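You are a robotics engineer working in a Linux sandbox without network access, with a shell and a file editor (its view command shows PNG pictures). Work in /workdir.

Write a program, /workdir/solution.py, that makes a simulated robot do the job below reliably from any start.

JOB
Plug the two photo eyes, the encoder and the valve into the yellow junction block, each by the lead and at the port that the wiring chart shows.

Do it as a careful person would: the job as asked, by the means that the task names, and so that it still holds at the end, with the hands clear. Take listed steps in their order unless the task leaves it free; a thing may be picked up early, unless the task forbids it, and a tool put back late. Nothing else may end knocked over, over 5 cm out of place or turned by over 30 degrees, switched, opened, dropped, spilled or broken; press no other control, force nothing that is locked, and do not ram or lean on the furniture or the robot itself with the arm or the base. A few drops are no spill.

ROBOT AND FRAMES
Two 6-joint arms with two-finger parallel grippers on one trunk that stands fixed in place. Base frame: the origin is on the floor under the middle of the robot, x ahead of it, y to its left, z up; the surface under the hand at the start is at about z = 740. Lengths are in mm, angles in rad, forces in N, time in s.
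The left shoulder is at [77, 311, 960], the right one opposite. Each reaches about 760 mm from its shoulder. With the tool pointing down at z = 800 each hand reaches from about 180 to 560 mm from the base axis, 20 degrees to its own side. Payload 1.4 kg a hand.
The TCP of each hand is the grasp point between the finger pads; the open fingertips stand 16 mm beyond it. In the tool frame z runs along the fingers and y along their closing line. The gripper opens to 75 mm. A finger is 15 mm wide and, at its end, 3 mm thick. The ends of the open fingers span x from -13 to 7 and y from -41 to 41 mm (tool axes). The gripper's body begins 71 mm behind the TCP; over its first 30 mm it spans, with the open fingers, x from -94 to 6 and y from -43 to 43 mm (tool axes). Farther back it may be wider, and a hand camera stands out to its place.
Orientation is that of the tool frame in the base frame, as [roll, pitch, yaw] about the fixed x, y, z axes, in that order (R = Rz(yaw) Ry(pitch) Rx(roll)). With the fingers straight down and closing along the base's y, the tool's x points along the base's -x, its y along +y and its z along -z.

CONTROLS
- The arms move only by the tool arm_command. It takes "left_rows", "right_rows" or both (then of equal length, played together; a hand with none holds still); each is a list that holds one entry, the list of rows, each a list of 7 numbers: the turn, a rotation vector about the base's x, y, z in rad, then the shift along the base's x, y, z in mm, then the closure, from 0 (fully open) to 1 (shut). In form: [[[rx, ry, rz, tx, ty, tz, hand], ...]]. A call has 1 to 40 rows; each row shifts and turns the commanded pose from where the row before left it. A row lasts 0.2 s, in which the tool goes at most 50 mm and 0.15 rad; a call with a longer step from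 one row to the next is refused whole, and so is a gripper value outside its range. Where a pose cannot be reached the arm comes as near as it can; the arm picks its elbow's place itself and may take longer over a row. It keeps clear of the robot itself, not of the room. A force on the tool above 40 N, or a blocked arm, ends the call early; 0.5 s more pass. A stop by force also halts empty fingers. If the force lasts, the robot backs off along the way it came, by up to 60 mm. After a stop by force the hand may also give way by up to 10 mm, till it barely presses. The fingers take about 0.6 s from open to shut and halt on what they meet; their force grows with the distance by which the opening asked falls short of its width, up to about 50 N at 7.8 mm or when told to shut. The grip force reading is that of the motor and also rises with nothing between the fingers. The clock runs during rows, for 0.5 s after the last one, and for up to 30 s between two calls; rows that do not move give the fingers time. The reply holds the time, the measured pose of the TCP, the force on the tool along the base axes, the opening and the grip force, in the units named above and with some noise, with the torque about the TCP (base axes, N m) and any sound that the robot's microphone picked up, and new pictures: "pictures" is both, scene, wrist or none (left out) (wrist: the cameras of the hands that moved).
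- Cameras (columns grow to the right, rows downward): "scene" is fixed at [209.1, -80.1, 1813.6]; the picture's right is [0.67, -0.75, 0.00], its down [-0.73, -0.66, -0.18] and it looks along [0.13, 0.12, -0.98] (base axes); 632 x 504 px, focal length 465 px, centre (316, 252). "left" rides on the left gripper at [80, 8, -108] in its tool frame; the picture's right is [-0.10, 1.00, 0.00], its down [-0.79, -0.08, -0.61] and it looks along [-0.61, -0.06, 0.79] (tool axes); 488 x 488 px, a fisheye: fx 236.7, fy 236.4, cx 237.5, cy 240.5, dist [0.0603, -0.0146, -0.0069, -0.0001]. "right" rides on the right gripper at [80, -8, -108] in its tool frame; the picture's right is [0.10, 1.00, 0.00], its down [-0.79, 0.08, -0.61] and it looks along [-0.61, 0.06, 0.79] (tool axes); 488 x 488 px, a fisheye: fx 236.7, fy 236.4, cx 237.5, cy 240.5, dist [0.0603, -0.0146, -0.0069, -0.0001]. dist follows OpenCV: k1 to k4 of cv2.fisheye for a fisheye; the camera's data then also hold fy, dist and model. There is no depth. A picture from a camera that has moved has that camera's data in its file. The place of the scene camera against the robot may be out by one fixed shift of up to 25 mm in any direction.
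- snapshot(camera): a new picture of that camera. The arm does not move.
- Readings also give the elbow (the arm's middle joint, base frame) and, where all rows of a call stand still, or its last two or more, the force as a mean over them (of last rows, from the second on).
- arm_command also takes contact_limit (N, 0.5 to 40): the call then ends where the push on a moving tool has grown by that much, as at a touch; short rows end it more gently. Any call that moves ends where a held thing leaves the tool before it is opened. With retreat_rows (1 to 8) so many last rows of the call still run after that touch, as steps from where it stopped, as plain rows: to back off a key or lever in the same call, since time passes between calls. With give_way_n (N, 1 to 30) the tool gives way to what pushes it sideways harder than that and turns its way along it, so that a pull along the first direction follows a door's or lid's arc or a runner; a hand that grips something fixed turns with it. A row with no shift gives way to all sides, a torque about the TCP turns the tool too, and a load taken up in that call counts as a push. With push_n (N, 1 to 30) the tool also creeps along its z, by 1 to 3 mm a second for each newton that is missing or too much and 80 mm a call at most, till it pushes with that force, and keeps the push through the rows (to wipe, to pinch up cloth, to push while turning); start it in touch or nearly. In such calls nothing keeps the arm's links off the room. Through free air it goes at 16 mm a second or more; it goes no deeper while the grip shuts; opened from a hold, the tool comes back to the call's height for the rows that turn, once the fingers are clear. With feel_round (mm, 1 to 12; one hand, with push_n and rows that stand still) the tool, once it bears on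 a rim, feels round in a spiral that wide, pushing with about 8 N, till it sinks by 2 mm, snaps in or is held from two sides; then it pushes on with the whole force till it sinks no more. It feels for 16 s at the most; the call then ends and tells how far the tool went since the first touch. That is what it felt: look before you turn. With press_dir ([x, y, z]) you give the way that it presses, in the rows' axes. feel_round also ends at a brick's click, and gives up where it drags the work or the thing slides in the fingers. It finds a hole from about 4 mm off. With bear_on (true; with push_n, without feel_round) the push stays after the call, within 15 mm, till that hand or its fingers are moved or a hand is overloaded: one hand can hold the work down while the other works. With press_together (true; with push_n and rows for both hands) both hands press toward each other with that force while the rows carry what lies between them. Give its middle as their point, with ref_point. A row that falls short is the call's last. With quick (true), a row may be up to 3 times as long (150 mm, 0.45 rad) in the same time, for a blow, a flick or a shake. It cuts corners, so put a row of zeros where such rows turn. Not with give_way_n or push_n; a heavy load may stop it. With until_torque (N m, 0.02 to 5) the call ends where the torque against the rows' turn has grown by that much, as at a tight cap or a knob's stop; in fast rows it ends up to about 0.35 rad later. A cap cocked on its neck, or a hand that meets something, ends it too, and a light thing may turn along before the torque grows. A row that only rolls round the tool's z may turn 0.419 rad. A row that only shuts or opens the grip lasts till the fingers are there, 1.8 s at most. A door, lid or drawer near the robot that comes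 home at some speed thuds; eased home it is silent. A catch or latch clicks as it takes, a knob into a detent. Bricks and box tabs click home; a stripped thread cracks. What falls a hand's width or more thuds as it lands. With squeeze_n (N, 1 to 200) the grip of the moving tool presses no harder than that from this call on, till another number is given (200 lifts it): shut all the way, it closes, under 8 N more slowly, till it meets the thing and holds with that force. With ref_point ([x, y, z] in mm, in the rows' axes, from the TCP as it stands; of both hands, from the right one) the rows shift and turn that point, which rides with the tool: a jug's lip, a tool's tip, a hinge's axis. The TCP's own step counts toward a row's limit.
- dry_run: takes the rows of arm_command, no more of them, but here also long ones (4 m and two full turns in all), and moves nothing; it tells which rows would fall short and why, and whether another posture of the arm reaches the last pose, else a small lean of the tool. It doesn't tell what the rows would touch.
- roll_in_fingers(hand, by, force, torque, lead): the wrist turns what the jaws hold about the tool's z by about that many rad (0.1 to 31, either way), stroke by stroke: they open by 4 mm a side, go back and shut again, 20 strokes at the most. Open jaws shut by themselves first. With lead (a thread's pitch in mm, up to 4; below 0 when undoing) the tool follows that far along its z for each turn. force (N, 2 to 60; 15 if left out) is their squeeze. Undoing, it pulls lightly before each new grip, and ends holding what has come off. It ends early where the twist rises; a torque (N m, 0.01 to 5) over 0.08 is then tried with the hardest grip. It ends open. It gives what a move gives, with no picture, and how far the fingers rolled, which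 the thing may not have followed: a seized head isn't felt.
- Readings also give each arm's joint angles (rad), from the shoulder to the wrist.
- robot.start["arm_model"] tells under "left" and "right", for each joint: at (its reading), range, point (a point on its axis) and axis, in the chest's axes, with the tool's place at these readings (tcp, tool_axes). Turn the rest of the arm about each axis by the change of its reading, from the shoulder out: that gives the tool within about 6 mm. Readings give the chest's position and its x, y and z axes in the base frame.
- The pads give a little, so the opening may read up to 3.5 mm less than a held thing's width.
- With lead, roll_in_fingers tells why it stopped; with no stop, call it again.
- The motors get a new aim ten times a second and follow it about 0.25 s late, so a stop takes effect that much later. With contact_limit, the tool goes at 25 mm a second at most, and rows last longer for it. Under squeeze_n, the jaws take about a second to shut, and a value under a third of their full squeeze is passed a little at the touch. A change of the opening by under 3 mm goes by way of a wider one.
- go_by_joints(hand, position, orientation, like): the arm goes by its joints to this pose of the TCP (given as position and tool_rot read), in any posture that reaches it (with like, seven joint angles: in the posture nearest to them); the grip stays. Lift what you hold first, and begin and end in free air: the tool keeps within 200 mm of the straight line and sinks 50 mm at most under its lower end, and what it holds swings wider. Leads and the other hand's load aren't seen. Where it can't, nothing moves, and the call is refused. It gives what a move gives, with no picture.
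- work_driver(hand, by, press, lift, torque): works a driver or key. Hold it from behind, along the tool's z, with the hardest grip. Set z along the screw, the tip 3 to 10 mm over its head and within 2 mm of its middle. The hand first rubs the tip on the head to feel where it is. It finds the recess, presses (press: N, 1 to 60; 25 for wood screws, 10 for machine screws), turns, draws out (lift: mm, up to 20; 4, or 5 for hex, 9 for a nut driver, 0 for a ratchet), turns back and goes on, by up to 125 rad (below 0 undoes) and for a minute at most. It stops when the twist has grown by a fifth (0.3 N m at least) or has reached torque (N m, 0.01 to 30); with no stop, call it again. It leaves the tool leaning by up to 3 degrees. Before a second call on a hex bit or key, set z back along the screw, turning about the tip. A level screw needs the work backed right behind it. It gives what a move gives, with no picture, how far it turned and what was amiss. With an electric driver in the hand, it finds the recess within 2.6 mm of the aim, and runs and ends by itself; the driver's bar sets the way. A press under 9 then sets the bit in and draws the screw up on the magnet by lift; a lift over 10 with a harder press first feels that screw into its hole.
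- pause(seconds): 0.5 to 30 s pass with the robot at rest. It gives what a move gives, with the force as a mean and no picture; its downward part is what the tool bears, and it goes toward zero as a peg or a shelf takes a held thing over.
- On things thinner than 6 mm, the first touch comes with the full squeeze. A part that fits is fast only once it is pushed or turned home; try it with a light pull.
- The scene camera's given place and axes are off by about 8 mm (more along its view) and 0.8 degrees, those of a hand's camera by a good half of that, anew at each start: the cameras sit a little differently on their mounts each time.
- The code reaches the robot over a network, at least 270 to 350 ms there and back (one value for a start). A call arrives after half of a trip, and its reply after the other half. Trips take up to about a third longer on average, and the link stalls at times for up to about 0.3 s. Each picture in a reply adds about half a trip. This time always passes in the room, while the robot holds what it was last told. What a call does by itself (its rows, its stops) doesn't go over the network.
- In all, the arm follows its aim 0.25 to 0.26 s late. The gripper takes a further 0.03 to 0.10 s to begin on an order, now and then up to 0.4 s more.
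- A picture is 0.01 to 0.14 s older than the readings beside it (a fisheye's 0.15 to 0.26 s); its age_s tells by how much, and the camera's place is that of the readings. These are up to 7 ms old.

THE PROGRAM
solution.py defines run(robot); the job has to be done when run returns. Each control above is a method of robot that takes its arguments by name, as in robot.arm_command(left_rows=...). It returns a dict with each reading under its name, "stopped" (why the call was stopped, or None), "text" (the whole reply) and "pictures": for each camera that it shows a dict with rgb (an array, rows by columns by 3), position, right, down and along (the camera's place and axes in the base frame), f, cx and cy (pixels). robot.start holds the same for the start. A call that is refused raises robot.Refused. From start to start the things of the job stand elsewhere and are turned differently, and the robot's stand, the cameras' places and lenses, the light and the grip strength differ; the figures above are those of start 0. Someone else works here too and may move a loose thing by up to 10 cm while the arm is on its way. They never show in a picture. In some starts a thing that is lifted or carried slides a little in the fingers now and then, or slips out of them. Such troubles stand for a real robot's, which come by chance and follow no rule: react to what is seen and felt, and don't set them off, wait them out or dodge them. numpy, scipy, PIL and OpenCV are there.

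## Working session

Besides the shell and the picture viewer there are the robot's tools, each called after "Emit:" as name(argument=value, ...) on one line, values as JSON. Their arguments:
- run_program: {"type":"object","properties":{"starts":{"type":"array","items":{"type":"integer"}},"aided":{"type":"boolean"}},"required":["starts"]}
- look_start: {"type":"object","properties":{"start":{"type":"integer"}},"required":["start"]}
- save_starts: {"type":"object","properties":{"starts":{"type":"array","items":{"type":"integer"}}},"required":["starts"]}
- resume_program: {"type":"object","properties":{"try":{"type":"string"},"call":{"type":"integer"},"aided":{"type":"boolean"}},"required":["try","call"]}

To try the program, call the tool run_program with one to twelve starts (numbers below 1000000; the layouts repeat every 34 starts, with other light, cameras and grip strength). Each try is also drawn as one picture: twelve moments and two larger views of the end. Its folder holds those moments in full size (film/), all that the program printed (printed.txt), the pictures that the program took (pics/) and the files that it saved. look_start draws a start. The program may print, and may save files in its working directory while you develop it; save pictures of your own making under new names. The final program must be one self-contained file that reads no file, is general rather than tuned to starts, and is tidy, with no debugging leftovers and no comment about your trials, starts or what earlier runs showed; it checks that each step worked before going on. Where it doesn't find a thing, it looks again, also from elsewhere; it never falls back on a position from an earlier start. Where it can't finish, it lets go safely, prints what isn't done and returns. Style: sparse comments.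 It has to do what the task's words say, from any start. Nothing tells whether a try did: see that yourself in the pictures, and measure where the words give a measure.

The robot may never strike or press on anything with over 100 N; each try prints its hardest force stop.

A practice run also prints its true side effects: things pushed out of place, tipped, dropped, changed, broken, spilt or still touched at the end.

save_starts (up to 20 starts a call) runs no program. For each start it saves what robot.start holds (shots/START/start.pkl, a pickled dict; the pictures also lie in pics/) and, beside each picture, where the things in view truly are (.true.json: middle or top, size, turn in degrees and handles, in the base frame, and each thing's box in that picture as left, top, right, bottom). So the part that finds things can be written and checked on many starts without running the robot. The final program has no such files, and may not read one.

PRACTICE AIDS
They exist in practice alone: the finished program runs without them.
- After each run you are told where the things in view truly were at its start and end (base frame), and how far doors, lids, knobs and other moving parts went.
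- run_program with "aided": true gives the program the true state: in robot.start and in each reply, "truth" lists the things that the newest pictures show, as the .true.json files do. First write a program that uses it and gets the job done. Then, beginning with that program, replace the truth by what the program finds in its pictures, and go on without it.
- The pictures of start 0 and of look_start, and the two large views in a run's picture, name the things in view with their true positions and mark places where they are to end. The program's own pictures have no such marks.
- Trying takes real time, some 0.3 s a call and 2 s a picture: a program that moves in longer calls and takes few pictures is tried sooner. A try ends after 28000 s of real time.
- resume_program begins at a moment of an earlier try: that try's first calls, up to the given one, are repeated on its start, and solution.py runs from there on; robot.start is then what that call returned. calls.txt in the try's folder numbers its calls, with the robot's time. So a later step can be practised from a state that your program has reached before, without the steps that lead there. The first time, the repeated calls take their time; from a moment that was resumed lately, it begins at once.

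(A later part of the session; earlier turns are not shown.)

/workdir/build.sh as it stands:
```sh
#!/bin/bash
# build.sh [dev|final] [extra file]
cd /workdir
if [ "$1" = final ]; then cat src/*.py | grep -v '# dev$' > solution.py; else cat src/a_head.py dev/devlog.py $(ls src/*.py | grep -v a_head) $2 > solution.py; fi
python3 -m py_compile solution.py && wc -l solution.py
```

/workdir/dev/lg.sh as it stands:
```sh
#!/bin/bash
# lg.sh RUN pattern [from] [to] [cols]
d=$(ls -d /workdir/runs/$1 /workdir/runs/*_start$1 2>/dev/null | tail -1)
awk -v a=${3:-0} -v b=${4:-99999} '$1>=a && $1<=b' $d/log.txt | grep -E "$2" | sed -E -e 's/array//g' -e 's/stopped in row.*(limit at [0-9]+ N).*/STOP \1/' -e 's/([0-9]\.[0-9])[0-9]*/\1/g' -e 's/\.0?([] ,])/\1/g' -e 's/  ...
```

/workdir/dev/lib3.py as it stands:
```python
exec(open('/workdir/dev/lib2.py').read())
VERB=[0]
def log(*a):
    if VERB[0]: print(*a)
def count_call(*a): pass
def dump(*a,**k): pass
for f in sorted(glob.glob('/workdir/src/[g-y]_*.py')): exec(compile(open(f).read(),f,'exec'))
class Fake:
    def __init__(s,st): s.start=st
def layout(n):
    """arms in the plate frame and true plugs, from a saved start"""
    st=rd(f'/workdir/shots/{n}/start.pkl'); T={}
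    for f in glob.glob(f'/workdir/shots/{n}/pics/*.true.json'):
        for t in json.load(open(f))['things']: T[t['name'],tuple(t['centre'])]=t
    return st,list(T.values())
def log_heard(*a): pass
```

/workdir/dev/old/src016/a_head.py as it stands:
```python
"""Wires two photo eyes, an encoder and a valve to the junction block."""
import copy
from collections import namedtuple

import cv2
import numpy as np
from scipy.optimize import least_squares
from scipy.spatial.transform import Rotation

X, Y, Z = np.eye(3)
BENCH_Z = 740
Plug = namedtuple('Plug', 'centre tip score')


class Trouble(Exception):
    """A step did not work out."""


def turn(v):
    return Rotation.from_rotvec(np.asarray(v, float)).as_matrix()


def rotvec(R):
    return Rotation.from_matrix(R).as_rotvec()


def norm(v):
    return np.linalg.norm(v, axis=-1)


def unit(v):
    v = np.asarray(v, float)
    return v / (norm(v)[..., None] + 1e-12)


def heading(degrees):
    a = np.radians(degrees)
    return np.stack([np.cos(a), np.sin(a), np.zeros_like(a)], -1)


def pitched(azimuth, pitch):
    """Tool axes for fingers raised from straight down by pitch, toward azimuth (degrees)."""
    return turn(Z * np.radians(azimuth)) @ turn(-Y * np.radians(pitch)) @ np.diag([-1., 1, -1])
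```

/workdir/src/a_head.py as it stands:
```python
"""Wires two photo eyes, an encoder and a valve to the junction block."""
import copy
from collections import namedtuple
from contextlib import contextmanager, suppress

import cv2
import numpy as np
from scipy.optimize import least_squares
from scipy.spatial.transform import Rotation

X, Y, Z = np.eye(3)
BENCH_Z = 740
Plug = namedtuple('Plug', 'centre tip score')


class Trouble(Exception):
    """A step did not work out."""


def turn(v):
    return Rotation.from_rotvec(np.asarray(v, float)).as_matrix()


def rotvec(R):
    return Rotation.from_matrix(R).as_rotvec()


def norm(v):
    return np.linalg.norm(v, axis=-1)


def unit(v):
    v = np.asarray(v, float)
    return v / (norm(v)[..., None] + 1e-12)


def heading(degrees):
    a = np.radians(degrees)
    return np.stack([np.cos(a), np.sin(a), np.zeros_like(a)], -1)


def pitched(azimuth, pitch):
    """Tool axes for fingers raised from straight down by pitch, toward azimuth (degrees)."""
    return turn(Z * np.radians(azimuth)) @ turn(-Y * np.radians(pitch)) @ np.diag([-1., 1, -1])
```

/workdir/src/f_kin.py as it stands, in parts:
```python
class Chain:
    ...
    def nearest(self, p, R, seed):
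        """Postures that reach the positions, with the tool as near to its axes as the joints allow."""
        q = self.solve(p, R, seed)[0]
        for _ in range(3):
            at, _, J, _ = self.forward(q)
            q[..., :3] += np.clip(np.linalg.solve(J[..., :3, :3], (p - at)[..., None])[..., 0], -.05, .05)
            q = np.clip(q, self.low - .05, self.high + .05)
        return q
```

Emit:
run_program(starts=[0,46,63,56], aided=true)

```text
start 0: the program crashed; ended at 0 s after 0 calls; force stops 0; side effects: none; picture: runs/020_start0/film.png
truly, at the start (base frame, mm): orange lead middle [632.0, -25.0, 744.0]; orange plug middle [644.0, 232.0, 747.0], turned 173.0 degrees; orange plug middle [628.0, -282.0, 747.0], turned -1.0 degrees; green lead middle [550.0, -54.0, 743.0]; green plug middle [556.0, 206.0, 747.0], turned -1.0 degrees; green plug middle [543.0, -313.0, 747.0], turned 178.0 degrees; purple lead middle [678.0, 94.0, 743.0]; purple plug middle [695.0, 353.0, 747.0], turned 176.0 degrees; purple plug middle [662.0, -165.0, 747.0], turned -3.0 degrees; black lead middle [620.0, 56.0, 744.0]; black plug middle [630.0, 314.0, 746.0], turned -5.0 degrees; black plug middle [611.0, -203.0, 747.0], turned -180.0 degrees
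truly, at the end (base frame, mm): orange lead middle [632.0, -25.0, 744.0]; orange plug middle [644.0, 232.0, 747.0], turned 173.0 degrees; orange plug middle [628.0, -282.0, 747.0], turned -1.0 degrees; green lead middle [550.0, -54.0, 743.0]; green plug middle [556.0, 206.0, 747.0], turned -1.0 degrees; green plug middle [543.0, -313.0, 747.0], turned 178.0 degrees; purple lead middle [678.0, 94.0, 743.0]; purple plug middle [695.0, 353.0, 747.0], turned 176.0 degrees; purple plug middle [662.0, -165.0, 747.0], turned -3.0 degrees; black lead middle [620.0, 56.0, 744.0]; black plug middle [630.0, 314.0, 746.0], turned -5.0 degrees; black plug middle [611.0, -203.0, 747.0], turned -180.0 degrees
Traceback (most recent call last):
  File "solution.py", line 1356, in run
    job.find_plate()
    ~~~~~~~~~~~~~~^^
  File "solution.py", line 1020, in find_plate
    self.aim(arm, (np.array([x, y * arm.sign, 1080]) - self.fit[:3]) @ turn(Z * self.fit[3]))
    ~~~~~~~~^^^^^^^^^^^^^^^^^^^^^^^^^^^^^^^^^^^^^^^^^^^^^^^^^^^^^^^^^^^^^^^^^^^^^^^^^^^^^^^^^
  File "solution.py", line 1002, in aim
    self.move(arm, q[ok.argmax()])
    ~~~~~~~~~^^^^^^^^^^^^^^^^^^^^^
  File "solution.py", line 996, in move
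    arm.travel(q, self.room, speed)
    ~~~~~~~~~~^^^^^^^^^^^^^^^^^^^^^
  File "solution.py", line 760, in travel
    self.play(self.true.nearest(p + rise[:, None] * Z, R, ends), speed)
              ~~~~~~~~~~~~~~~~~^^^^^^^^^^^^^^^^^^^^^^^^^^^^^^^^
  File "solution.py", line 659, in nearest
    q[..., :3] += np.clip(np.linalg.solve(J[..., :3, :3], (p - at)[..., None])[..., 0], -.05, .05)
ValueError: output array is read-only

start 46: the program crashed; ended at 0 s after 0 calls; force stops 0; side effects: none; picture: runs/020_start46/film.png
truly, at the start (base frame, mm): orange lead middle [508.0, 46.0, 743.0]; orange plug middle [486.0, 305.0, 747.0], turned -176.0 degrees; orange plug middle [529.0, -213.0, 747.0], turned 5.0 degrees; green lead middle [438.0, -57.0, 743.0]; green plug middle [437.0, 202.0, 747.0], turned 180.0 degrees; green plug middle [440.0, -317.0, 747.0], turned 180.0 degrees; purple lead middle [604.0, -55.0, 744.0]; purple plug middle [566.0, 200.0, 746.0], turned 6.0 degrees; purple plug middle [633.0, -311.0, 746.0], turned 176.0 degrees; black lead middle [499.0, -123.0, 743.0]; black plug middle [472.0, 135.0, 747.0], turned -175.0 degrees; black plug middle [527.0, -382.0, 747.0], turned -174.0 degrees
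truly, at the end (base frame, mm): orange lead middle [508.0, 46.0, 743.0]; orange plug middle [486.0, 305.0, 747.0], turned -176.0 degrees; orange plug middle [529.0, -213.0, 747.0], turned 5.0 degrees; green lead middle [438.0, -57.0, 743.0]; green plug middle [437.0, 202.0, 747.0], turned 180.0 degrees; green plug middle [440.0, -317.0, 747.0], turned 180.0 degrees; purple lead middle [604.0, -55.0, 744.0]; purple plug middle [566.0, 200.0, 746.0], turned 6.0 degrees; purple plug middle [633.0, -311.0, 746.0], turned 176.0 degrees; black lead middle [499.0, -123.0, 743.0]; black plug middle [472.0, 135.0, 747.0], turned -175.0 degrees; black plug middle [527.0, -382.0, 747.0], turned -174.0 degrees
Traceback (most recent call last):
  File "solution.py", line 1356, in run
    job.find_plate()
    ~~~~~~~~~~~~~~^^
  File "solution.py", line 1020, in find_plate
    self.aim(arm, (np.array([x, y * arm.sign, 1080]) - self.fit[:3]) @ turn(Z * self.fit[3]))
    ~~~~~~~~^^^^^^^^^^^^^^^^^^^^^^^^^^^^^^^^^^^^^^^^^^^^^^^^^^^^^^^^^^^^^^^^^^^^^^^^^^^^^^^^^
  File "solution.py", line 1002, in aim
    self.move(arm, q[ok.argmax()])
    ~~~~~~~~~^^^^^^^^^^^^^^^^^^^^^
  File "solution.py", line 996, in move
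    arm.travel(q, self.room, speed)
    ~~~~~~~~~~^^^^^^^^^^^^^^^^^^^^^
  File "solution.py", line 760, in travel
    self.play(self.true.nearest(p + rise[:, None] * Z, R, ends), speed)
              ~~~~~~~~~~~~~~~~~^^^^^^^^^^^^^^^^^^^^^^^^^^^^^^^^
  File "solution.py", line 659, in nearest
    q[..., :3] += np.clip(np.linalg.solve(J[..., :3, :3], (p - at)[..., None])[..., 0], -.05, .05)
ValueError: output array is read-only

start 63: the program crashed; ended at 0 s after 0 calls; force stops 0; side effects: none; picture: runs/020_start63/film.png
truly, at the start (base frame, mm): orange lead middle [693.0, -21.0, 745.0]; orange plug middle [693.0, 238.0, 747.0], turned 171.0 degrees; orange plug middle [709.0, -279.0, 746.0], turned -3.0 degrees; green lead middle [593.0, 27.0, 743.0]; green plug middle [587.0, 286.0, 747.0], turned -179.0 degrees; green plug middle [600.0, -233.0, 747.0], turned -179.0 degrees; purple lead middle [705.0, -111.0, 743.0]; purple plug middle [754.0, 142.0, 747.0], turned 170.0 degrees; purple plug middle [646.0, -361.0, 747.0], turned -13.0 degrees; black lead middle [655.0, 37.0, 743.0]; black plug middle [651.0, 297.0, 747.0], turned 179.0 degrees; black plug middle [658.0, -222.0, 747.0], turned -180.0 degrees
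truly, at the end (base frame, mm): orange lead middle [693.0, -21.0, 745.0]; orange plug middle [693.0, 238.0, 747.0], turned 171.0 degrees; orange plug middle [709.0, -279.0, 746.0], turned -3.0 degrees; green lead middle [593.0, 27.0, 743.0]; green plug middle [587.0, 286.0, 747.0], turned -179.0 degrees; green plug middle [600.0, -233.0, 747.0], turned -179.0 degrees; purple lead middle [705.0, -111.0, 743.0]; purple plug middle [754.0, 142.0, 747.0], turned 170.0 degrees; purple plug middle [646.0, -361.0, 747.0], turned -13.0 degrees; black lead middle [655.0, 37.0, 743.0]; black plug middle [651.0, 297.0, 747.0], turned 179.0 degrees; black plug middle [658.0, -222.0, 747.0], turned -180.0 degrees
Traceback (most recent call last):
  File "solution.py", line 1356, in run
    job.find_plate()
    ~~~~~~~~~~~~~~^^
  File "solution.py", line 1020, in find_plate
    self.aim(arm, (np.array([x, y * arm.sign, 1080]) - self.fit[:3]) @ turn(Z * self.fit[3]))
    ~~~~~~~~^^^^^^^^^^^^^^^^^^^^^^^^^^^^^^^^^^^^^^^^^^^^^^^^^^^^^^^^^^^^^^^^^^^^^^^^^^^^^^^^^
  File "solution.py", line 1002, in aim
    self.move(arm, q[ok.argmax()])
    ~~~~~~~~~^^^^^^^^^^^^^^^^^^^^^
  File "solution.py", line 996, in move
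    arm.travel(q, self.room, speed)
    ~~~~~~~~~~^^^^^^^^^^^^^^^^^^^^^
  File "solution.py", line 760, in travel
    self.play(self.true.nearest(p + rise[:, None] * Z, R, ends), speed)
              ~~~~~~~~~~~~~~~~~^^^^^^^^^^^^^^^^^^^^^^^^^^^^^^^^
  File "solution.py", line 659, in nearest
    q[..., :3] += np.clip(np.linalg.solve(J[..., :3, :3], (p - at)[..., None])[..., 0], -.05, .05)
ValueError: output array is read-only

start 56: the program crashed; ended at 0 s after 0 calls; force stops 0; side effects: none; picture: runs/020_start56/film.png
truly, at the start (base frame, mm): orange lead middle [726.0, -39.0, 744.0]; orange plug middle [788.0, 212.0, 747.0], turned 165.0 degrees; orange plug middle [680.0, -293.0, 747.0], turned -10.0 degrees; green lead middle [603.0, -5.0, 743.0]; green plug middle [596.0, 254.0, 747.0], turned -179.0 degrees; green plug middle [610.0, -265.0, 747.0], turned -179.0 degrees; purple lead middle [731.0, 79.0, 743.0]; purple plug middle [726.0, 335.0, 747.0], turned -2.0 degrees; purple plug middle [749.0, -178.0, 747.0], turned -2.0 degrees; black lead middle [635.0, 73.0, 743.0]; black plug middle [638.0, 333.0, 747.0], turned 179.0 degrees; black plug middle [632.0, -187.0, 747.0], turned 179.0 degrees
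truly, at the end (base frame, mm): orange lead middle [726.0, -39.0, 744.0]; orange plug middle [788.0, 212.0, 747.0], turned 165.0 degrees; orange plug middle [680.0, -293.0, 747.0], turned -10.0 degrees; green lead middle [603.0, -5.0, 743.0]; green plug middle [596.0, 254.0, 747.0], turned -179.0 degrees; green plug middle [610.0, -265.0, 747.0], turned -179.0 degrees; purple lead middle [731.0, 79.0, 743.0]; purple plug middle [726.0, 335.0, 747.0], turned -2.0 degrees; purple plug middle [749.0, -178.0, 747.0], turned -2.0 degrees; black lead middle [635.0, 73.0, 743.0]; black plug middle [638.0, 333.0, 747.0], turned 179.0 degrees; black plug middle [632.0, -187.0, 747.0], turned 179.0 degrees
Traceback (most recent call last):
  File "solution.py", line 1356, in run
    job.find_plate()
    ~~~~~~~~~~~~~~^^
  File "solution.py", line 1020, in find_plate
    self.aim(arm, (np.array([x, y * arm.sign, 1080]) - self.fit[:3]) @ turn(Z * self.fit[3]))
    ~~~~~~~~^^^^^^^^^^^^^^^^^^^^^^^^^^^^^^^^^^^^^^^^^^^^^^^^^^^^^^^^^^^^^^^^^^^^^^^^^^^^^^^^^
  File "solution.py", line 1002, in aim
    self.move(arm, q[ok.argmax()])
    ~~~~~~~~~^^^^^^^^^^^^^^^^^^^^^
  File "solution.py", line 996, in move
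    arm.travel(q, self.room, speed)
    ~~~~~~~~~~^^^^^^^^^^^^^^^^^^^^^
  File "solution.py", line 760, in travel
    self.play(self.true.nearest(p + rise[:, None] * Z, R, ends), speed)
              ~~~~~~~~~~~~~~~~~^^^^^^^^^^^^^^^^^^^^^^^^^^^^^^^^
  File "solution.py", line 659, in nearest
    q[..., :3] += np.clip(np.linalg.solve(J[..., :3, :3], (p - at)[..., None])[..., 0], -.05, .05)
ValueError: output array is read-only
```

```bash
cd /workdir && sed -i 's/q = self.solve(p, R, seed)\[0\]$/q = self.solve(p, R, seed)[0].copy()/' src/f_kin.py && grep -n "copy()" src/f_kin.py && ./build.sh dev && (python3 -m pyflakes solution.py 2>/dev/null | head)
```

```text
57:        q = self.solve(p, R, seed)[0].copy()
1360 solution.py
```

Emit:
run_program(starts=[0,63], aided=true)

```text
start 0: the program ran to its end; ended at 1644 s after 750 calls; force stops 1, the hardest at 40 N; side effects: none; picture: runs/021_start0/film.png
truly, at the start (base frame, mm): orange lead middle [632.0, -25.0, 744.0]; orange plug middle [644.0, 232.0, 747.0], turned 173.0 degrees; orange plug middle [628.0, -282.0, 747.0], turned -1.0 degrees; green lead middle [550.0, -54.0, 743.0]; green plug middle [556.0, 206.0, 747.0], turned -1.0 degrees; green plug middle [543.0, -313.0, 747.0], turned 178.0 degrees; purple lead middle [678.0, 94.0, 743.0]; purple plug middle [695.0, 353.0, 747.0], turned 176.0 degrees; purple plug middle [662.0, -165.0, 747.0], turned -3.0 degrees; black lead middle [620.0, 56.0, 744.0]; black plug middle [630.0, 314.0, 746.0], turned -5.0 degrees; black plug middle [611.0, -203.0, 747.0], turned -180.0 degrees
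truly, at the end (base frame, mm): orange lead middle [489.0, 104.0, 839.0]; orange plug middle [451.0, 293.0, 808.0], turned -49.0 degrees; orange plug middle [450.0, 19.0, 795.0], turned -157.0 degrees; green lead middle [526.0, 60.0, 806.0]; green plug middle [550.0, 219.0, 747.0], turned -176.0 degrees; green plug middle [450.0, 95.0, 795.0], turned 178.0 degrees; purple lead middle [520.0, -96.0, 865.0]; purple plug middle [450.0, -95.0, 795.0], turned 9.0 degrees; purple plug middle [460.0, -201.0, 825.0], turned -69.0 degrees; black lead middle [533.0, -114.0, 802.0]; black plug middle [450.0, -19.0, 795.0], turned 23.0 degrees; black plug middle [516.0, -336.0, 747.0], turned 174.0 degrees
71 black D in
101 the right arm stopped: stopped in row 22 (right hand): the force on the tool changed by as much as was asked; the commanded pose now lies on the row's line, as far along as the tool got
142 the fingers missed the orange plug
183 the fingers missed the orange plug
247 orange C in
305 purple F in
351 green A in
362 the orange plug is not where it seemed
375 the orange plug is not where it seemed
406 lost sight of the green plug
437 lost sight of the green plug
468 lost sight of the green plug
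499 lost sight of the green plug
557 orange near eye in
564 the right arm stopped: stopped in row 1 (right hand): the force on the tool passed its limit at 40 N (the readings are from after the stop); the commanded pose is now the measured one
591 black laid aside
648 purple encoder in
676 lost sight of the black plug
707 lost sight of the black plug
719 the black plug is not where it seemed
734 the plug is out of reach

start 63: the program ran to its end; ended at 1255 s after 547 calls; force stops 0; side effects: none; picture: runs/021_start63/film.png
truly, at the start (base frame, mm): orange lead middle [693.0, -21.0, 745.0]; orange plug middle [693.0, 238.0, 747.0], turned 171.0 degrees; orange plug middle [709.0, -279.0, 746.0], turned -3.0 degrees; green lead middle [593.0, 27.0, 743.0]; green plug middle [587.0, 286.0, 747.0], turned -179.0 degrees; green plug middle [600.0, -233.0, 747.0], turned -179.0 degrees; purple lead middle [705.0, -111.0, 743.0]; purple plug middle [754.0, 142.0, 747.0], turned 170.0 degrees; purple plug middle [646.0, -361.0, 747.0], turned -13.0 degrees; black lead middle [655.0, 37.0, 743.0]; black plug middle [651.0, 297.0, 747.0], turned 179.0 degrees; black plug middle [658.0, -222.0, 747.0], turned -180.0 degrees
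truly, at the end (base frame, mm): orange lead middle [574.0, 144.0, 829.0]; orange plug middle [500.0, 295.0, 807.0], turned -21.0 degrees; orange plug middle [500.0, 19.0, 796.0], turned 160.0 degrees; green lead middle [549.0, 86.0, 809.0]; green plug middle [500.0, 200.0, 807.0], turned -118.0 degrees; green plug middle [500.0, 95.0, 795.0], turned -162.0 degrees; purple lead middle [556.0, -90.0, 834.0]; purple plug middle [500.0, -95.0, 795.0], turned 5.0 degrees; purple plug middle [510.0, -200.0, 826.0], turned -9.0 degrees; black lead middle [531.0, -53.0, 790.0]; black plug middle [500.0, -19.0, 795.0], turned -23.0 degrees; black plug middle [583.0, 116.0, 748.0], turned -176.0 degrees
71 black D in
128 orange C in
156 purple fetched
211 purple F in
271 green A in
299 orange laid aside
354 green far eye in
409 orange near eye in
419 the plug is out of reach
435 the black plug is not where it seemed
465 purple fetched
505 purple encoder in
511 the plug is out of reach
517 the plug is out of reach
523 the plug is out of reach
529 the plug is out of reach
```

View /workdir/runs/021_start0/film.png

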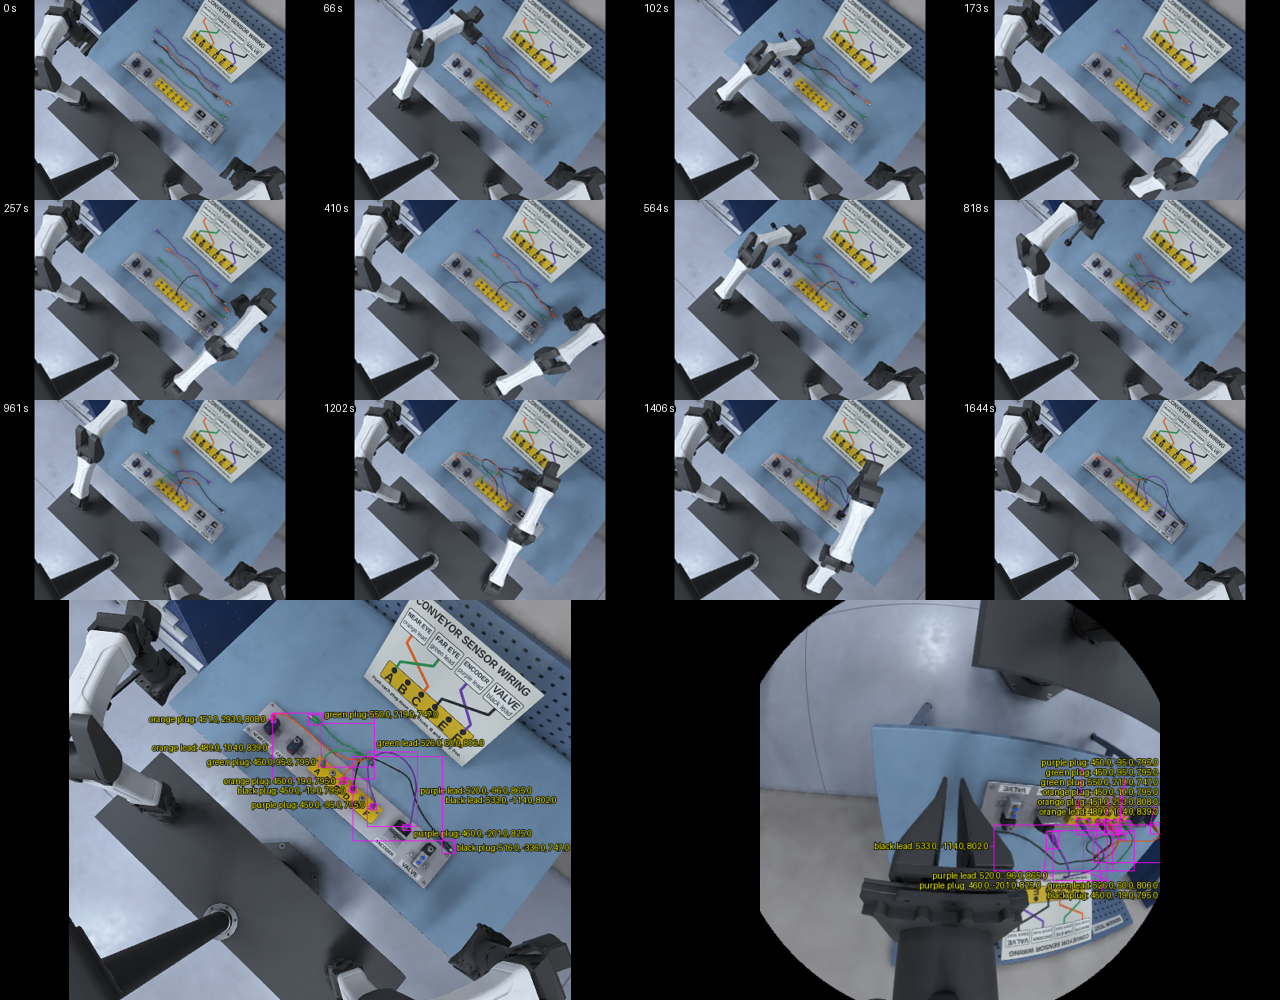

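```bash
cd /workdir && dev/lg.sh 021_start0 'plan|###|search|hover|shut|!!' 0 750 170
```

```text
18 search black left [190.7 314.9 7.9] [0 1  -0] 0.6 [171.2 -207.2 8] [-0 -1  0] 0.5 [195.3 244.7 6.7] [0.2 0.9 0] 0.4 [-12 281 17] [-1  0 0] 0.3 [-4.2 214.8 17] [-1  0 0
18 plan 19.4 left [88 1 -15 0 15.8] [100 320 90 0]
21 hover [192.1 314.4 7.2] [0.1  0.9 -0] 0.7 [196.2 251.8 7.1] [0.2  0.9 -0] 0.4 [191 206.3 7] [0 -1  -0] 0.3
31 shut [1.5 -2 -0.6] 0.1 [0.1 0.5 -0.1] 12.5 [-2.1 1 8.8]
45 shut [0.1 -0.4 -1.7] 1.5 [0.2 0.4 0.4] 11.8 [-3.1 -4.7 9.8]
66 !! heard: snap
71 ### black D in
76 search orange right [190.5 -275.5 7.8] [-0 -1  0] 0.6 [202.1 247.1 7.4] [0 1  0] 0.4 T [190 271 8] 90 [204 -248 8] 90
76 plan 16.3 right [88 1 10 0 10.8] [160 -280 -75 0]
79 hover [193.2 -272.1 7.2] [-0 -1  0] 0.8
89 shut [-1.7 0.3 0.9] -1 [-0.3 -0.1 -0.4] 11.9 [2.6 0.2 4.9]
101 ### the right arm stopped: stopped in row 22 right hand: the force on the tool changed by as much as was asked; the commanded pose now lies on the row's line as far a
108 search orange right [148.5 -303.3  8] [-0.2 -0.9 -0] 0.7 [205.8 215.7 7.1] [-0.2 0.9 0] 0.4 T [196 238 9] 90 [162 -280 8] 90
108 plan 18.1 right [102 1 0 0 2.2] [135 -320 -90 0]
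111 hover [151.6 -300.1 7] [-0.2 -0.9 -0] 0.8
121 shut [0.7 0.7 1.8] -1.9 [-0.3 0 0.3] 12 [0.3 0 2.7]
140 shut [0.2 1.6 1] -0.8 [-0.3 0.7 -0.3] 6.4 [1.7 -0.2 5.4]
142 ### the fingers missed the orange plug
149 search orange right [141.4 -345.2 8] [-0.2 -0.9 -0] 0.6 [209 173.7 7] [-0 1  -0] 0.4 T [200 195 9] 90 [156 -323 8] 90
149 plan 11.3 right [88 1 0 0 1.1] [135 -320 -90 0]
152 hover [144.6 -344.9 7.1] [-0.1 -0.9 0] 0.8
162 shut [-1.6 1.8 2.5] -2.6 [-0.4 0 0.2] 12.1 [-3.2 0.4 2.2]
181 shut [-0.3 1.3 1.4] -1.4 [-0.3 -0.3 -0.4] 2.7 [-3.6 -0.6 2.9]
183 ### the fingers missed the orange plug
190 search orange right [146.3 -356 8] [-0.2 -0.9 0] 0.6 [209.2 163.2 6.9] [-0 1  -0] 0.5 T [200 183 9] 90 [160 -335 9] 90
190 plan 17.6 right [115 1 0 0 3.5] [135 -360 -90 0]
193 hover [148 -351.4 7] [-0.1 -0.9 0] 0.7
203 shut [0.2 3.5 2.4] -2.3 [-0.6 0 0.1] 12 [3.3 -1.7 4.7]
219 shut [-0 2.8 1.7] -1.5 [-0.4 0.3 -0.1] 11.8 [-1.8 -0.4 4.4]
242 !! heard: snap
247 ### orange C in
252 search purple left [255.5 354.3 8.2] [0.1 0.9 -0] 0.6 [222.9 -169.6 7.2] [-0.1 -0.9 0] 0.6 T [238 382 9] 90 [229 -137 9] 90
252 plan 53.8 left [75 1 -30 0 62.5] [115 360 90 0]
255 hover [256.8 354.3 7.1] [0 1  0] 0.9 [247.4 233.7 7] [-0.2 -0.9 -0] 0.3
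265 shut [1 3.1 -0.3] 2.1 [-0.5 0.7 -0] 12.1 [0.2 -0.6 6.7]
279 shut [2 -2.4 -0.7] 1.5 [0.4 1.3 -0] 12.8 [-0.1 -3.3 8.2]
300 !! heard: snap
305 ### purple F in
310 search green right [103.5 -313.8 8.8] [-0 -1  0] 0.7 [119.3 210.5  7.2] [-0 1  -0] 0.3 T [109 229 10] 90 [117 -290 10] 90
310 plan 1.7 right [63 1 0 0 1.7] None
313 hover [101.8 -314.2 7.5] [-0 -1  -0] 0.9 [98.1 -212.3 7.4] [0.6 -0.8 -0] 0.4
323 shut [0.1 2.3 1.2] -1 [-0.7 0.5 -0] 12.6 [1.5 1.9 5.4]
346 !! heard: snap
351 ### green A in
356 search orange left [214.2 138.4 7.8] [0.2  0.9 0] 0.6 T [206 167 10] 90 [9 38 58] 1
356 plan 88.3 left [115 1 -25 0 55.9] [100 335 90 0]
359 hover [245 92.6 7.4] [0.2 0.9 -0] 0.7 [239.8 59 6.3] [0 -1  0] 0.4
359 plan 110.3 left [75 -1 -40 1 85.6] [100 335 90 0]
362 hover [205.4 89.5 7.3] [0.2 -0.9 0] 0.4
362 ### the orange plug is not where it seemed
369 search orange left [214.1 138.7 8.1] [0.2  0.9 0] 0.6 T [205 169 10] 90 [8 39 58] 1
369 plan 88.7 left [115 1 -25 0 55.3] [100 335 90 0]
372 hover [233.2 110.6 7.2] [0.2  0.9 0] 0.7
372 plan 112.4 left [75 -1 -35 1 79.8] [100 335 90 0]
375 hover [204.8  91.4 7] [0.1 -0.9 0] 0.4
375 ### the orange plug is not where it seemed
382 search green left [137.8 132.2 8.3] [0.1 0.9 -0] 0.7 [73 -44.8  -17.4] [-0.8 0.4 0.2] 0.4 T [129 160 11] 90 [4 116 59] 1
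382 plan 41.6 left [102 1 -10 0 44.6] [115 320 75 0]
385 hover [134.7 129.4 7.1] [0.1 0.9 -0] 0.9 [114.4 56.2 7.2] [-0.3 -0.9 0] 0.4 [109.9 23.9 6.6] [-0 1  -0] 0.3 [131.5 99 6.8] [0.1 -0.9 0] 0.3
395 shut [1.7 -3.6 1] -2 [0.8 0.2 -0.4] 12 [-2 0.8 6]
406 ### lost sight of the green plug
413 search green left [112.9  254.3 8.9] [0 1  0] 0.7 [32.8 84.6 86.1] [-0.8 0.4 0] 0.4 [71.9 -42.4 -13.5] [-0.8 0.4 -0.1] 0.4 [108.7 34.6 6.8] [-0.3 0.9 -0] 0.3 T [100 2
413 plan 16.8 left [75 1 -5 0 6.3] [100 360 75 0]
416 hover [111.2 256.3 7.5] [0 1  -0] 0.9
426 shut [1.3 -4.5 0.1] -0.2 [0.9 0.5 0.5] 12.2 [1 -0.9 8.4]
437 ### lost sight of the green plug
444 search green left [97.5 286.9  9] [-0 1  -0] 0.7 [72.5  -44.4 -14.9] [-0.8 0.4 0.1] 0.4 [32.8 84.1 83.3] [-0.8 0.5 0.2] 0.4 [75.4 8.5 52.5] [-0.4 0.8 -0.1] 0.3 T [83 
444 plan 14.9 left [115 1 0 0 3.5] [100 360 90 0]
447 hover [95.6 282.2 7.2] [0 1  0] 0.8
457 shut [-0.1 -3.6 1.9] -1.7 [0.4 -0 -0.4] 12 [0.3 1.2 5.7]
468 ### lost sight of the green plug
475 search green left [96.3 290.7 9.2] [0 1  -0] 0.7 [73 -44.5 -12.8] [-0.9 0.3 -0] 0.4 [33.7 83.6 81.4] [-0.8 0.5  0.1] 0.4 [71.6 13.6 56] [-0.4 0.8 -0.2] 0.3 T [82 314 
475 plan 11 left [75 1 0 0 0.5] [100 360 75 0]
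478 hover [94.8 291.7 7.5] [0 1  -0] 0.9
488 shut [0.8 -3.9 0.3] -0.1 [0.7 0.6 0.2] 12 [-1.8 0 7.4]
499 ### lost sight of the green plug
506 search orange left [227.4 171.2 7.8] [0.4 0.8 -0] 0.6 [17.7 19.4 97.8] [0.6 -0.7 -0] 0.4 T [217 201 11] 90 [9 39 59] 1
506 plan 49.7 left [88 1 -25 0 56.3] [100 360 75 0]
509 hover [224.3 169.2 7] [0.5  0.8 0] 0.8
519 shut [-0 1 1.6] -1 [0.3 0 -0.1] 12.1 [-2.1 0.7 4.8]
533 shut [0.6 -0.4 0] 0.2 [0.2 0.6 0] 12.9 [-0.4 -2.3 8.1]
552 !! heard: snap
557 ### orange near eye in
562 search black right [179.4 -38.9 7.8] [0.2 -0.9 -0] 0.5 [32.2 49.3 50.5] [0.9 0 0.1] 0.3 T [10 1 60] 1 [180 -14 12] 90
562 plan 86.2 right [63 -1 20 0 50.5] [100 -335 -90 0]
564 ### the right arm stopped: STOP limit at 40 N
568 search black right [179.1 -39 8] [0.2 -0.9 -0] 0.5 T [10 1 60] 1 [180 -14 12] 90
568 plan 88.5 right [63 -1 20 0 50.4] [100 -335 -90 0]
571 hover [174.8 -40.3 7.1] [0.2  -0.9 0] 0.7
581 shut [-0.4 1.7 0.1] 0.3 [-0.1 0.2 0.1] 12.4 [-4.7 -0.9 4.1]
591 ### black laid aside
595 search purple right [258.7 -184 7.7] [0.2 -0.9 -0] 0.6 [36.5 -66.4 54.7] [-0.6 -0.7 0] 0.3 T [14 -74 59] 0 [266 -151 11] 90
595 plan 40.5 right [102 1 25 0 43.3] [135 -320 -75 0]
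598 hover [258 -179.8 6.9] [0.2 -0.9 0] 0.8 [229.5 -77 6.6] [0.6 -0.7 -0] 0.3
608 shut [0.6 1.7 0.7] -1.5 [-0.2 0.2 0.1] 11.5 [-5.8 -1.4 2.2]
624 shut [2.1 -0.8 2] -0.8 [-0 0.7 -0.1] 11.8 [-2.7 -0.7 4.7]
643 !! heard: snap
648 ### purple encoder in
652 search black right [96 -320.1 7.8] [0 -1  0] 0.5 [-13.4 -131 17.1] [-1  0 0] 0.3 T [10 1 59] 1 [110 -295 11] 90
652 plan 11.4 right [102 1 0 0 2.2] [100 -400 -90 0]
655 hover [94.2 -315 7] [0 -1  0] 0.6 [-3.7 -319 17.1] [-0.9 -0.2 0] 0.4
665 shut [-0.5 3.7 2.4] -2.3 [-0.5 0.2 0.5] 12.5 [0 -0.9 6.2]
676 ### lost sight of the black plug
683 search black right [83.7 -323 7.5] [-0.2 -0.9 -0] 0.5 [-13.5 -131 17] [-1  0 0] 0.3 T [10 1 59] 1 [98 -301 11] 90
683 plan 25.5 right [102 1 0 0 10] [100 -400 -105 0]
686 hover [82.9 -318.3 7.1] [-0.2 -0.9 -0] 0.5 [-17.5 -315.9  16.9] [-0.9 0.2 -0] 0.4
696 shut [1.1 2.1 1.9] -2.1 [-0.7 0.4 0.3] 12.7 [0 -0.7 6.1]
707 ### lost sight of the black plug
714 search black right [75.7 -335.2 7.6] [-0.1 -0.9 0] 0.4 [-15.8 -130.7 16.9] [-1  0 0] 0.3 T [10 1 59] 1 [91 -312 11] 90
716 search black right [75.7 -335.2 7.6] [-0.1 -0.9 0] 0.4 [-15.8 -130.7 16.9] [-1  0 0] 0.3 T [10 1 59] 1 [91 -312 11] 90
716 plan 54.9 right [115 1 0 0 44.9] [100 -400 -105 0]
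719 hover [-22.9 -315.9 17.2] [-0.8 0.5 -0] 0.4 [38.4 -330.5 17.3] [0.9 -0.2 0] 0.4 [68.7 -331.5 7.5] [-0.5 -0.8 0] 0.4
719 ### the black plug is not where it seemed
726 search black right [78.9  -326.6 7.1] [0.4 0.8 0] 0.3 [-13.6 -131.3 17.1] [-1  0 0] 0.3 T [10 2 59] 1 [92 -312 11] 90
728 search black right [78.9  -326.6 7.1] [0.4 0.8 0] 0.3 [-13.6 -131.3 17.1] [-1  0 0] 0.3 T [10 2 59] 1 [92 -312 11] 90
732 search black left [78.9  -326.6 7.1] [0.4 0.8 0] 0.3 [-13.6 -131.3 17.1] [-1  0 0] 0.3 T [10 2 59] 1 [92 -312 11] 90
734 search black left [2.8 215.2 16.6] [0.6 0.7 -0] 0.3 [78.9  -326.6 7.1] [0.4 0.8 0] 0.3 [-13.6 -131.3 17.1] [-1  0 0] 0.3 T [10 2 59] 1 [92 -312 11] 90
734 plan inf left [63 1 -10 1 90.9] [160 240 60 -20]
734 ### the plug is out of reach
```

```bash
cd /workdir && dev/lg.sh 021_start0 'near|down|shut|held|slid|T ' 385 470 150 | grep -v search; export OMP_NUM_THREADS=1; python3 dev/v.py 021_start0 4 1 90,90,400,400 397 406 428 437 459 468 676 707
```

```text
387 near [134.5 128.9 7.1] [0.1 0.9 -0] 0.9 [6.3 1.8 -40.6] [-0.7 0 0.2]
389 near [134.9 128.6 7.1] [0.1 0.9 0] 0.9 [4.1 -0.1 -13.8] [-1 0.1 -0.2]
391 near [134.8 127.4 7.1] [0.1 0.9 0] 0.9 [3.7 -0.9 -9.9] [-1.2 1.1 0.2]
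393 down [0.3 -1.2 0] -0.3 [-3.7 2 1.6]
395 shut [1.7 -3.6 1] -2 [0.8 0.2 -0.4] 12 [-2 0.8 6]
396 T [574 134 747] 90
399 held [6 -0.1 12.6] [0.9 0 -0.2] 0.6 12.0
406 near [116.4 320.2 7] [0.2 0.9 0] 0 [3 -0.4 -3.9] [-0.1 -0.3 -0.1]
418 near [111.3 253.3 7.5] [0 1 -0] 0.9 [19.9 -0 -35.7] [0.2 0 0]
420 near [111.1 252.6 7.5] [0 1 -0] 0.9 [7.9 0.4 -12] [-1.1 1 0.7]
422 near [111.3 252.4 7.5] [0 1 -0] 0.9 [2.9 0.2 -8.9] [-1.4 0.6 0.6]
424 down [1.5 -0.7 -0.8] 1.1 [0.2 -0.9 3.9]
426 shut [1.3 -4.5 0.1] -0.2 [0.9 0.5 0.5] 12.2 [1 -0.9 8.4]
427 T [549 255 747] 90
430 held [3.4 -0.2 12.4] [0.9 0 0.2] 0.7 12.2
437 near [99 360.7 7] [0.3 0.9 0] 0 [2.9 0.1 -1.2] [0.4 -0.6 0.8]
449 near [95.5 280.9 7.2] [0 1 0] 0.9 [2.3 0.3 -41.7] [-0.2 -0.5 0.7]
451 near [95.8 279.3 7.2] [0 1 0] 0.8 [4.4 -0.9 -14] [-0.3 1 0.4]
453 near [96 279.2 7.2] [0 1 -0] 0.8 [1.6 0.1 -10.5] [-1.8 -0.7 0.4]
455 down [-0.5 -0.3 0.7] -0.4 [0.7 0.6 0.1]
457 shut [-0.1 -3.6 1.9] -1.7 [0.4 -0 -0.4] 12 [0.3 1.2 5.7]
458 T [534 287 747] 90
461 held [9.4 -0.5 9.3] [0.9 0 -0.4] 0.6 11.7
468 near [100.1 364.8 7] [-0 1 -0] 0 [3.8 0.4 -1.5] [0.7 -0.3 0.7]
```

View /workdir/view/a.png

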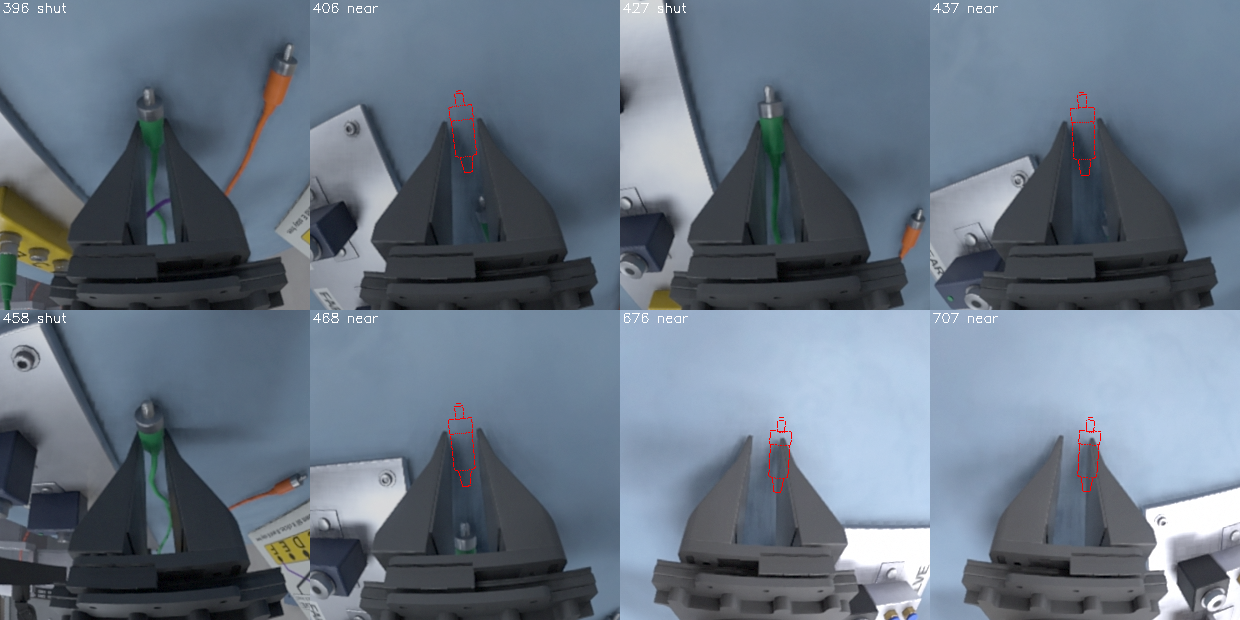

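```bash
cd /workdir && export OMP_NUM_THREADS=1; python3 dev/v.py 021_start0 3 0.85 76:- 252:- 310:- 356:- 562:- 652:-
```

```text
(no output)
```

View /workdir/view/a.png

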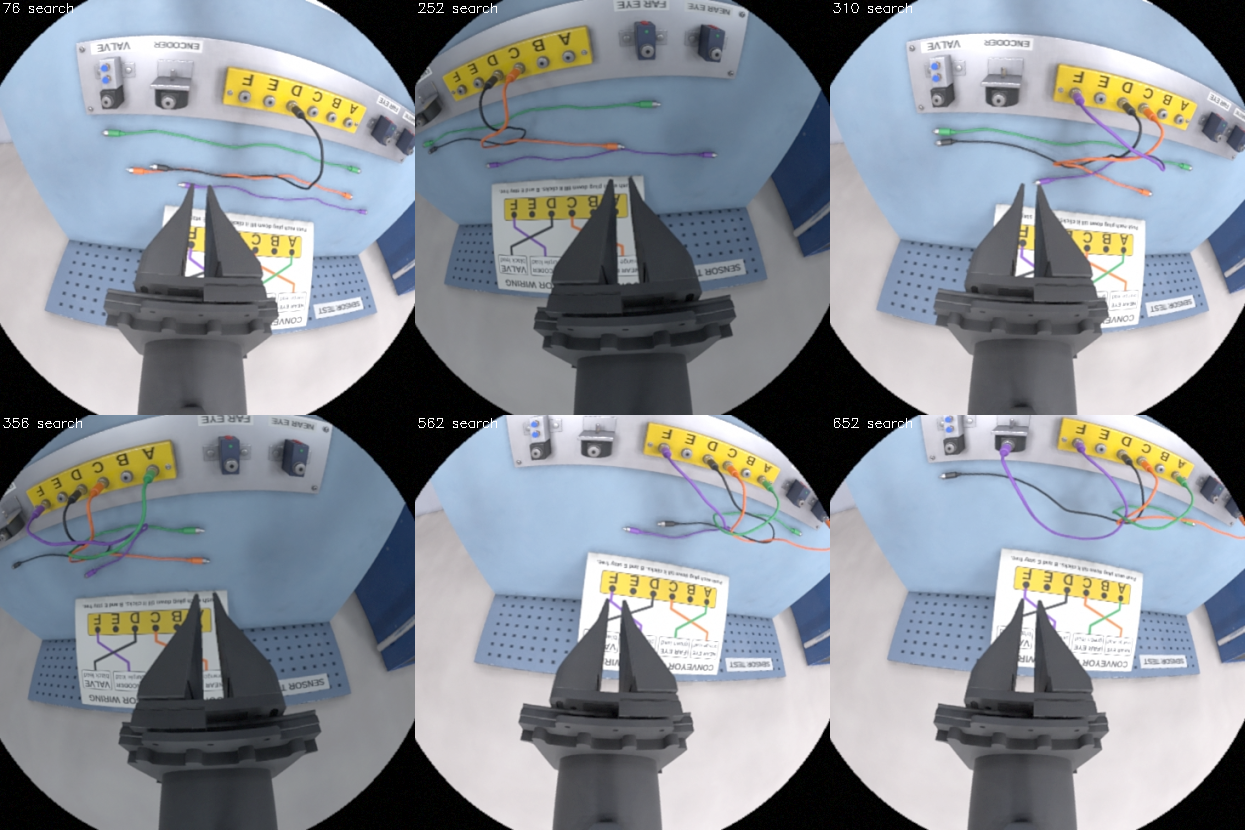

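```bash
cd /workdir; export OMP_NUM_THREADS=1; dev/lg.sh 021_start0 'near|down|shut|held|slid|###' 93 101 130; echo; dev/lg.sh 021_start0 'near|down|shut|held|slid|###' 122 142 130; echo; dev/lg.sh 021_start0 'near|down|shut|held|slid|###' 163 183 130; sed -n '562,565p' runs/021_start0/calls.txt | cut -c1-300; python3 dev/v.py 021_start0 4 1 90,90,400,400 90 100 132 134 136 141 173 182
```

```text
93 held [5.6 0.4 12.6] [1 -0 0] 0.7 11.9
100 near [161.2 -293.5 7] [0 -1 0] 0.9 [-6.3 -1 -8.9] [-0.9 -0.1 1.1]
101 ### the right arm stopped: stopped in row 22 right hand: the force on the tool changed by as much as was asked; the commanded 

125 held [6.3 0.4 11.3] [0.9 -0 -0.2] 0.7 12.0
132 near [139.9 -324.1 7] [0 -1 0] 0.4 [-0.5 3.7 -3.2] [-0.1 0.7 0.1]
134 near [142.4 -325.5 7] [0 -1 0] 0.4 [0.1 4 -3.2] [2 0.6 -0.2]
136 near [147.7 -318.6 7] [0 -1 0] 0.4 [7.5 4.9 -1.9] [-1.8 0.1 0.1]
138 down [0.4 0.1 -0] 0.2 [-3.9 -2.2 1.6]
140 shut [0.2 1.6 1] -0.8 [-0.3 0.7 -0.3] 6.4 [1.7 -0.2 5.4]
142 ### the fingers missed the orange plug

166 held [4.7 0.2 11.5] [1 -0 0] 0.7 12.0
173 near [141.9 -318.7 7] [-0 -1 0] 0.4 [3 5.9 -3.9] [-0.5 -0.1 0.4]
175 near [147.2 -318.7 7] [0 -1 0] 0.4 [3.1 4.2 -3.7] [-3.7 -1.1 -0.2]
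177 near [148.8 -315.8 7] [0 -1 0] 0.4 [2.3 3.7 0.7] [2.8 1.1 -0.1]
179 down [0.6 -0.7 0.5] -0.2 [-4.8 -0.7 2.1]
181 shut [-0.3 1.3 1.4] -1.4 [-0.3 -0.3 -0.4] 2.7 [-3.6 -0.6 2.9]
183 ### the fingers missed the orange plug
562 1193.2 s arm_command
563 1202.2 s arm_command
564 1203.1 s arm_command
565 1206.9 s arm_command
```

View /workdir/view/a.png

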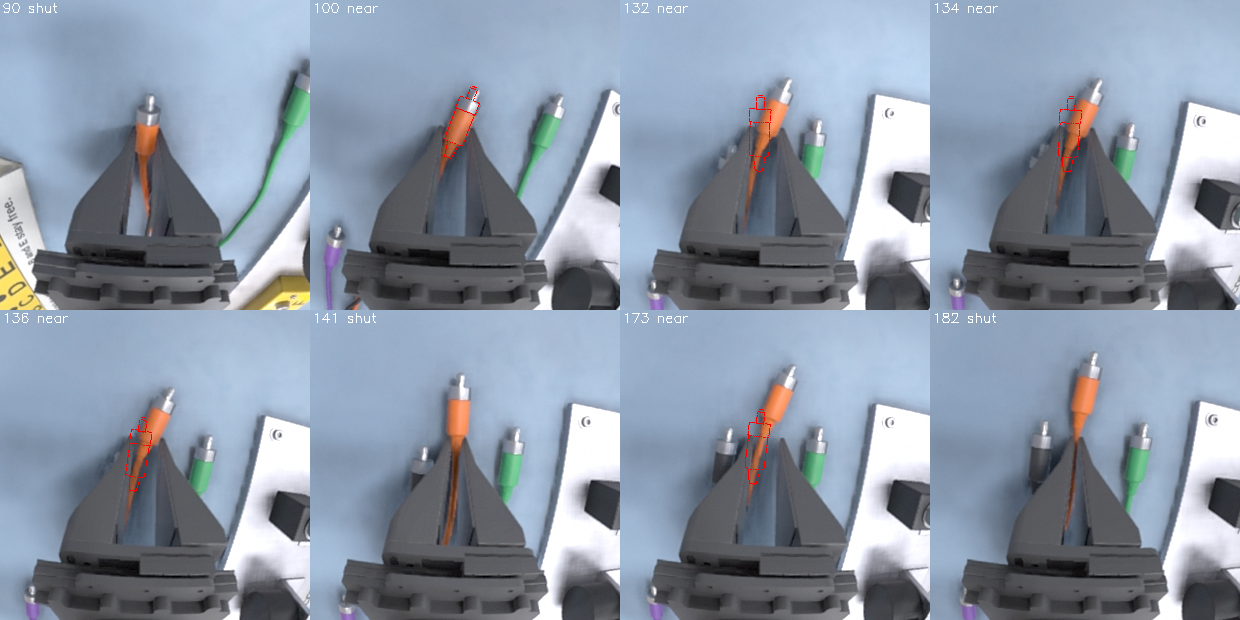

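```bash
cd /workdir && awk '$1>=562 && $1<=566' runs/021_start0/log.txt | grep -v -E "search|reg" | cut -c1-420; awk '$1>=100 && $1<=102' runs/021_start0/log.txt | cut -c1-300;  dev/lg.sh 021_start63 'plan|###|hover|!!' 0 420 130; ls runs/021_start0 | head -20; cat dev/x_f.py
```

```text
562 1193 plan 86.25 right [63.   -1.   20.    0.   50.59] [ 100. -335.  -90.    0.]
564 1203   tail: stopped in row 1 (right hand): the force on the tool passed its limit at 40 N (the readings are from after the stop); the commanded pose is now the measured one
564 1203 ### the right arm stopped: stopped in row 1 (right hand): the force on the tool passed its limit at 40 N (the readings are from after the stop); the commanded pose is now the measured one
100 226  near [ 161.25 -293.57    7.  ] [ 0. -1.  0.] 0.92 [-6.37 -1.03 -8.99] [-0.9, -0.1, 1.1]
101 232   tail: stopped in row 22 (right hand): the force on the tool changed by as much as was asked; the commanded pose now lies on the row's line, as far along as the tool got
101 232 ### the right arm stopped: stopped in row 22 (right hand): the force on the tool changed by as much as was asked; the commanded pose now lies on the row's line, as far along as the tool got
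18 plan 23.2 left [88 1 -15 0 15.8] [115 360 75 0]
21 hover [162.9 295 7.1] [-0 1  -0] 0.6 [68.7 351.4 6.8] [0 1  -0] 0.4 [103.8  302.5 6.8] [-0.1 0.9 0] 0.3
66 !! heard: snap
71 ### black D in
76 plan 68.9 right [115 1 30 0 66.8] [100 -320 -90 10]
79 hover [222.4 -272.8 7] [-0 -1  -0] 0.7
123 !! heard: snap
128 ### orange C in
133 plan 101.3 left [102 1 -45 1 65.1] [135 240 75 -10]
136 hover [265.2 140.3 7.1] [0.1 0.9 0] 0.8 [256.9 66.9 6.5] [0.4 0.9 -0] 0.4
156 ### purple fetched
160 plan 23 left [88 1 -10 0 10.8] [115 360 75 0]
163 hover [125.8 248.5 7.1] [-0 1  0] 0.9
206 !! heard: snap
211 ### purple F in
216 plan 28.2 right [88 1 10 0 10.8] [100 -320 -90 10]
219 hover [110.8 -229.3 7.3] [0 -1  -0] 0.8
266 !! heard: snap
271 ### green A in
276 plan 93.8 left [102 1 -30 0 64.2] [100 335 90 0]
279 hover [219.6  188.4  7] [0.1 0.9 0] 0.8
299 ### orange laid aside
303 plan 51.1 left [102 1 -10 0 42.1] [135 320 75 -10]
306 hover [108.9 113.1 7.2] [-0.1 0.9 0] 0.9
349 !! heard: snap
354 ### green far eye in
358 plan 27.1 left [88 1 -5 0 22.3] [100 400 90 0]
361 hover [79.8 368.9 7.1] [-0.4 0.9  0] 0.8
404 !! heard: snap
409 ### orange near eye in
419 plan inf left [88 1 -10 0 125.3] [100 -335 -75 10]
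419 ### the plug is out of reach
calls.txt
dumps.pkl
film
film.png
log.txt
pics
printed.txt
solution.py
def run(robot):
    def show(tag, r):
        print(tag, r['left_position'], r['left_tool_rot'], r['left_force'], r['left_wrist_torque'], r['left_grip_width'], r['left_joint angles'], (r['stopped'] or '')[:20])
    show('start', robot.start)
    robot.snapshot(camera='scene')
    robot.snapshot(camera='left')
    for k in range(6):
        show(k, robot.arm_command(left_rows=[[[0, 0, 0, 0, 0, 3, 1 - 17 / 75]]]))
```

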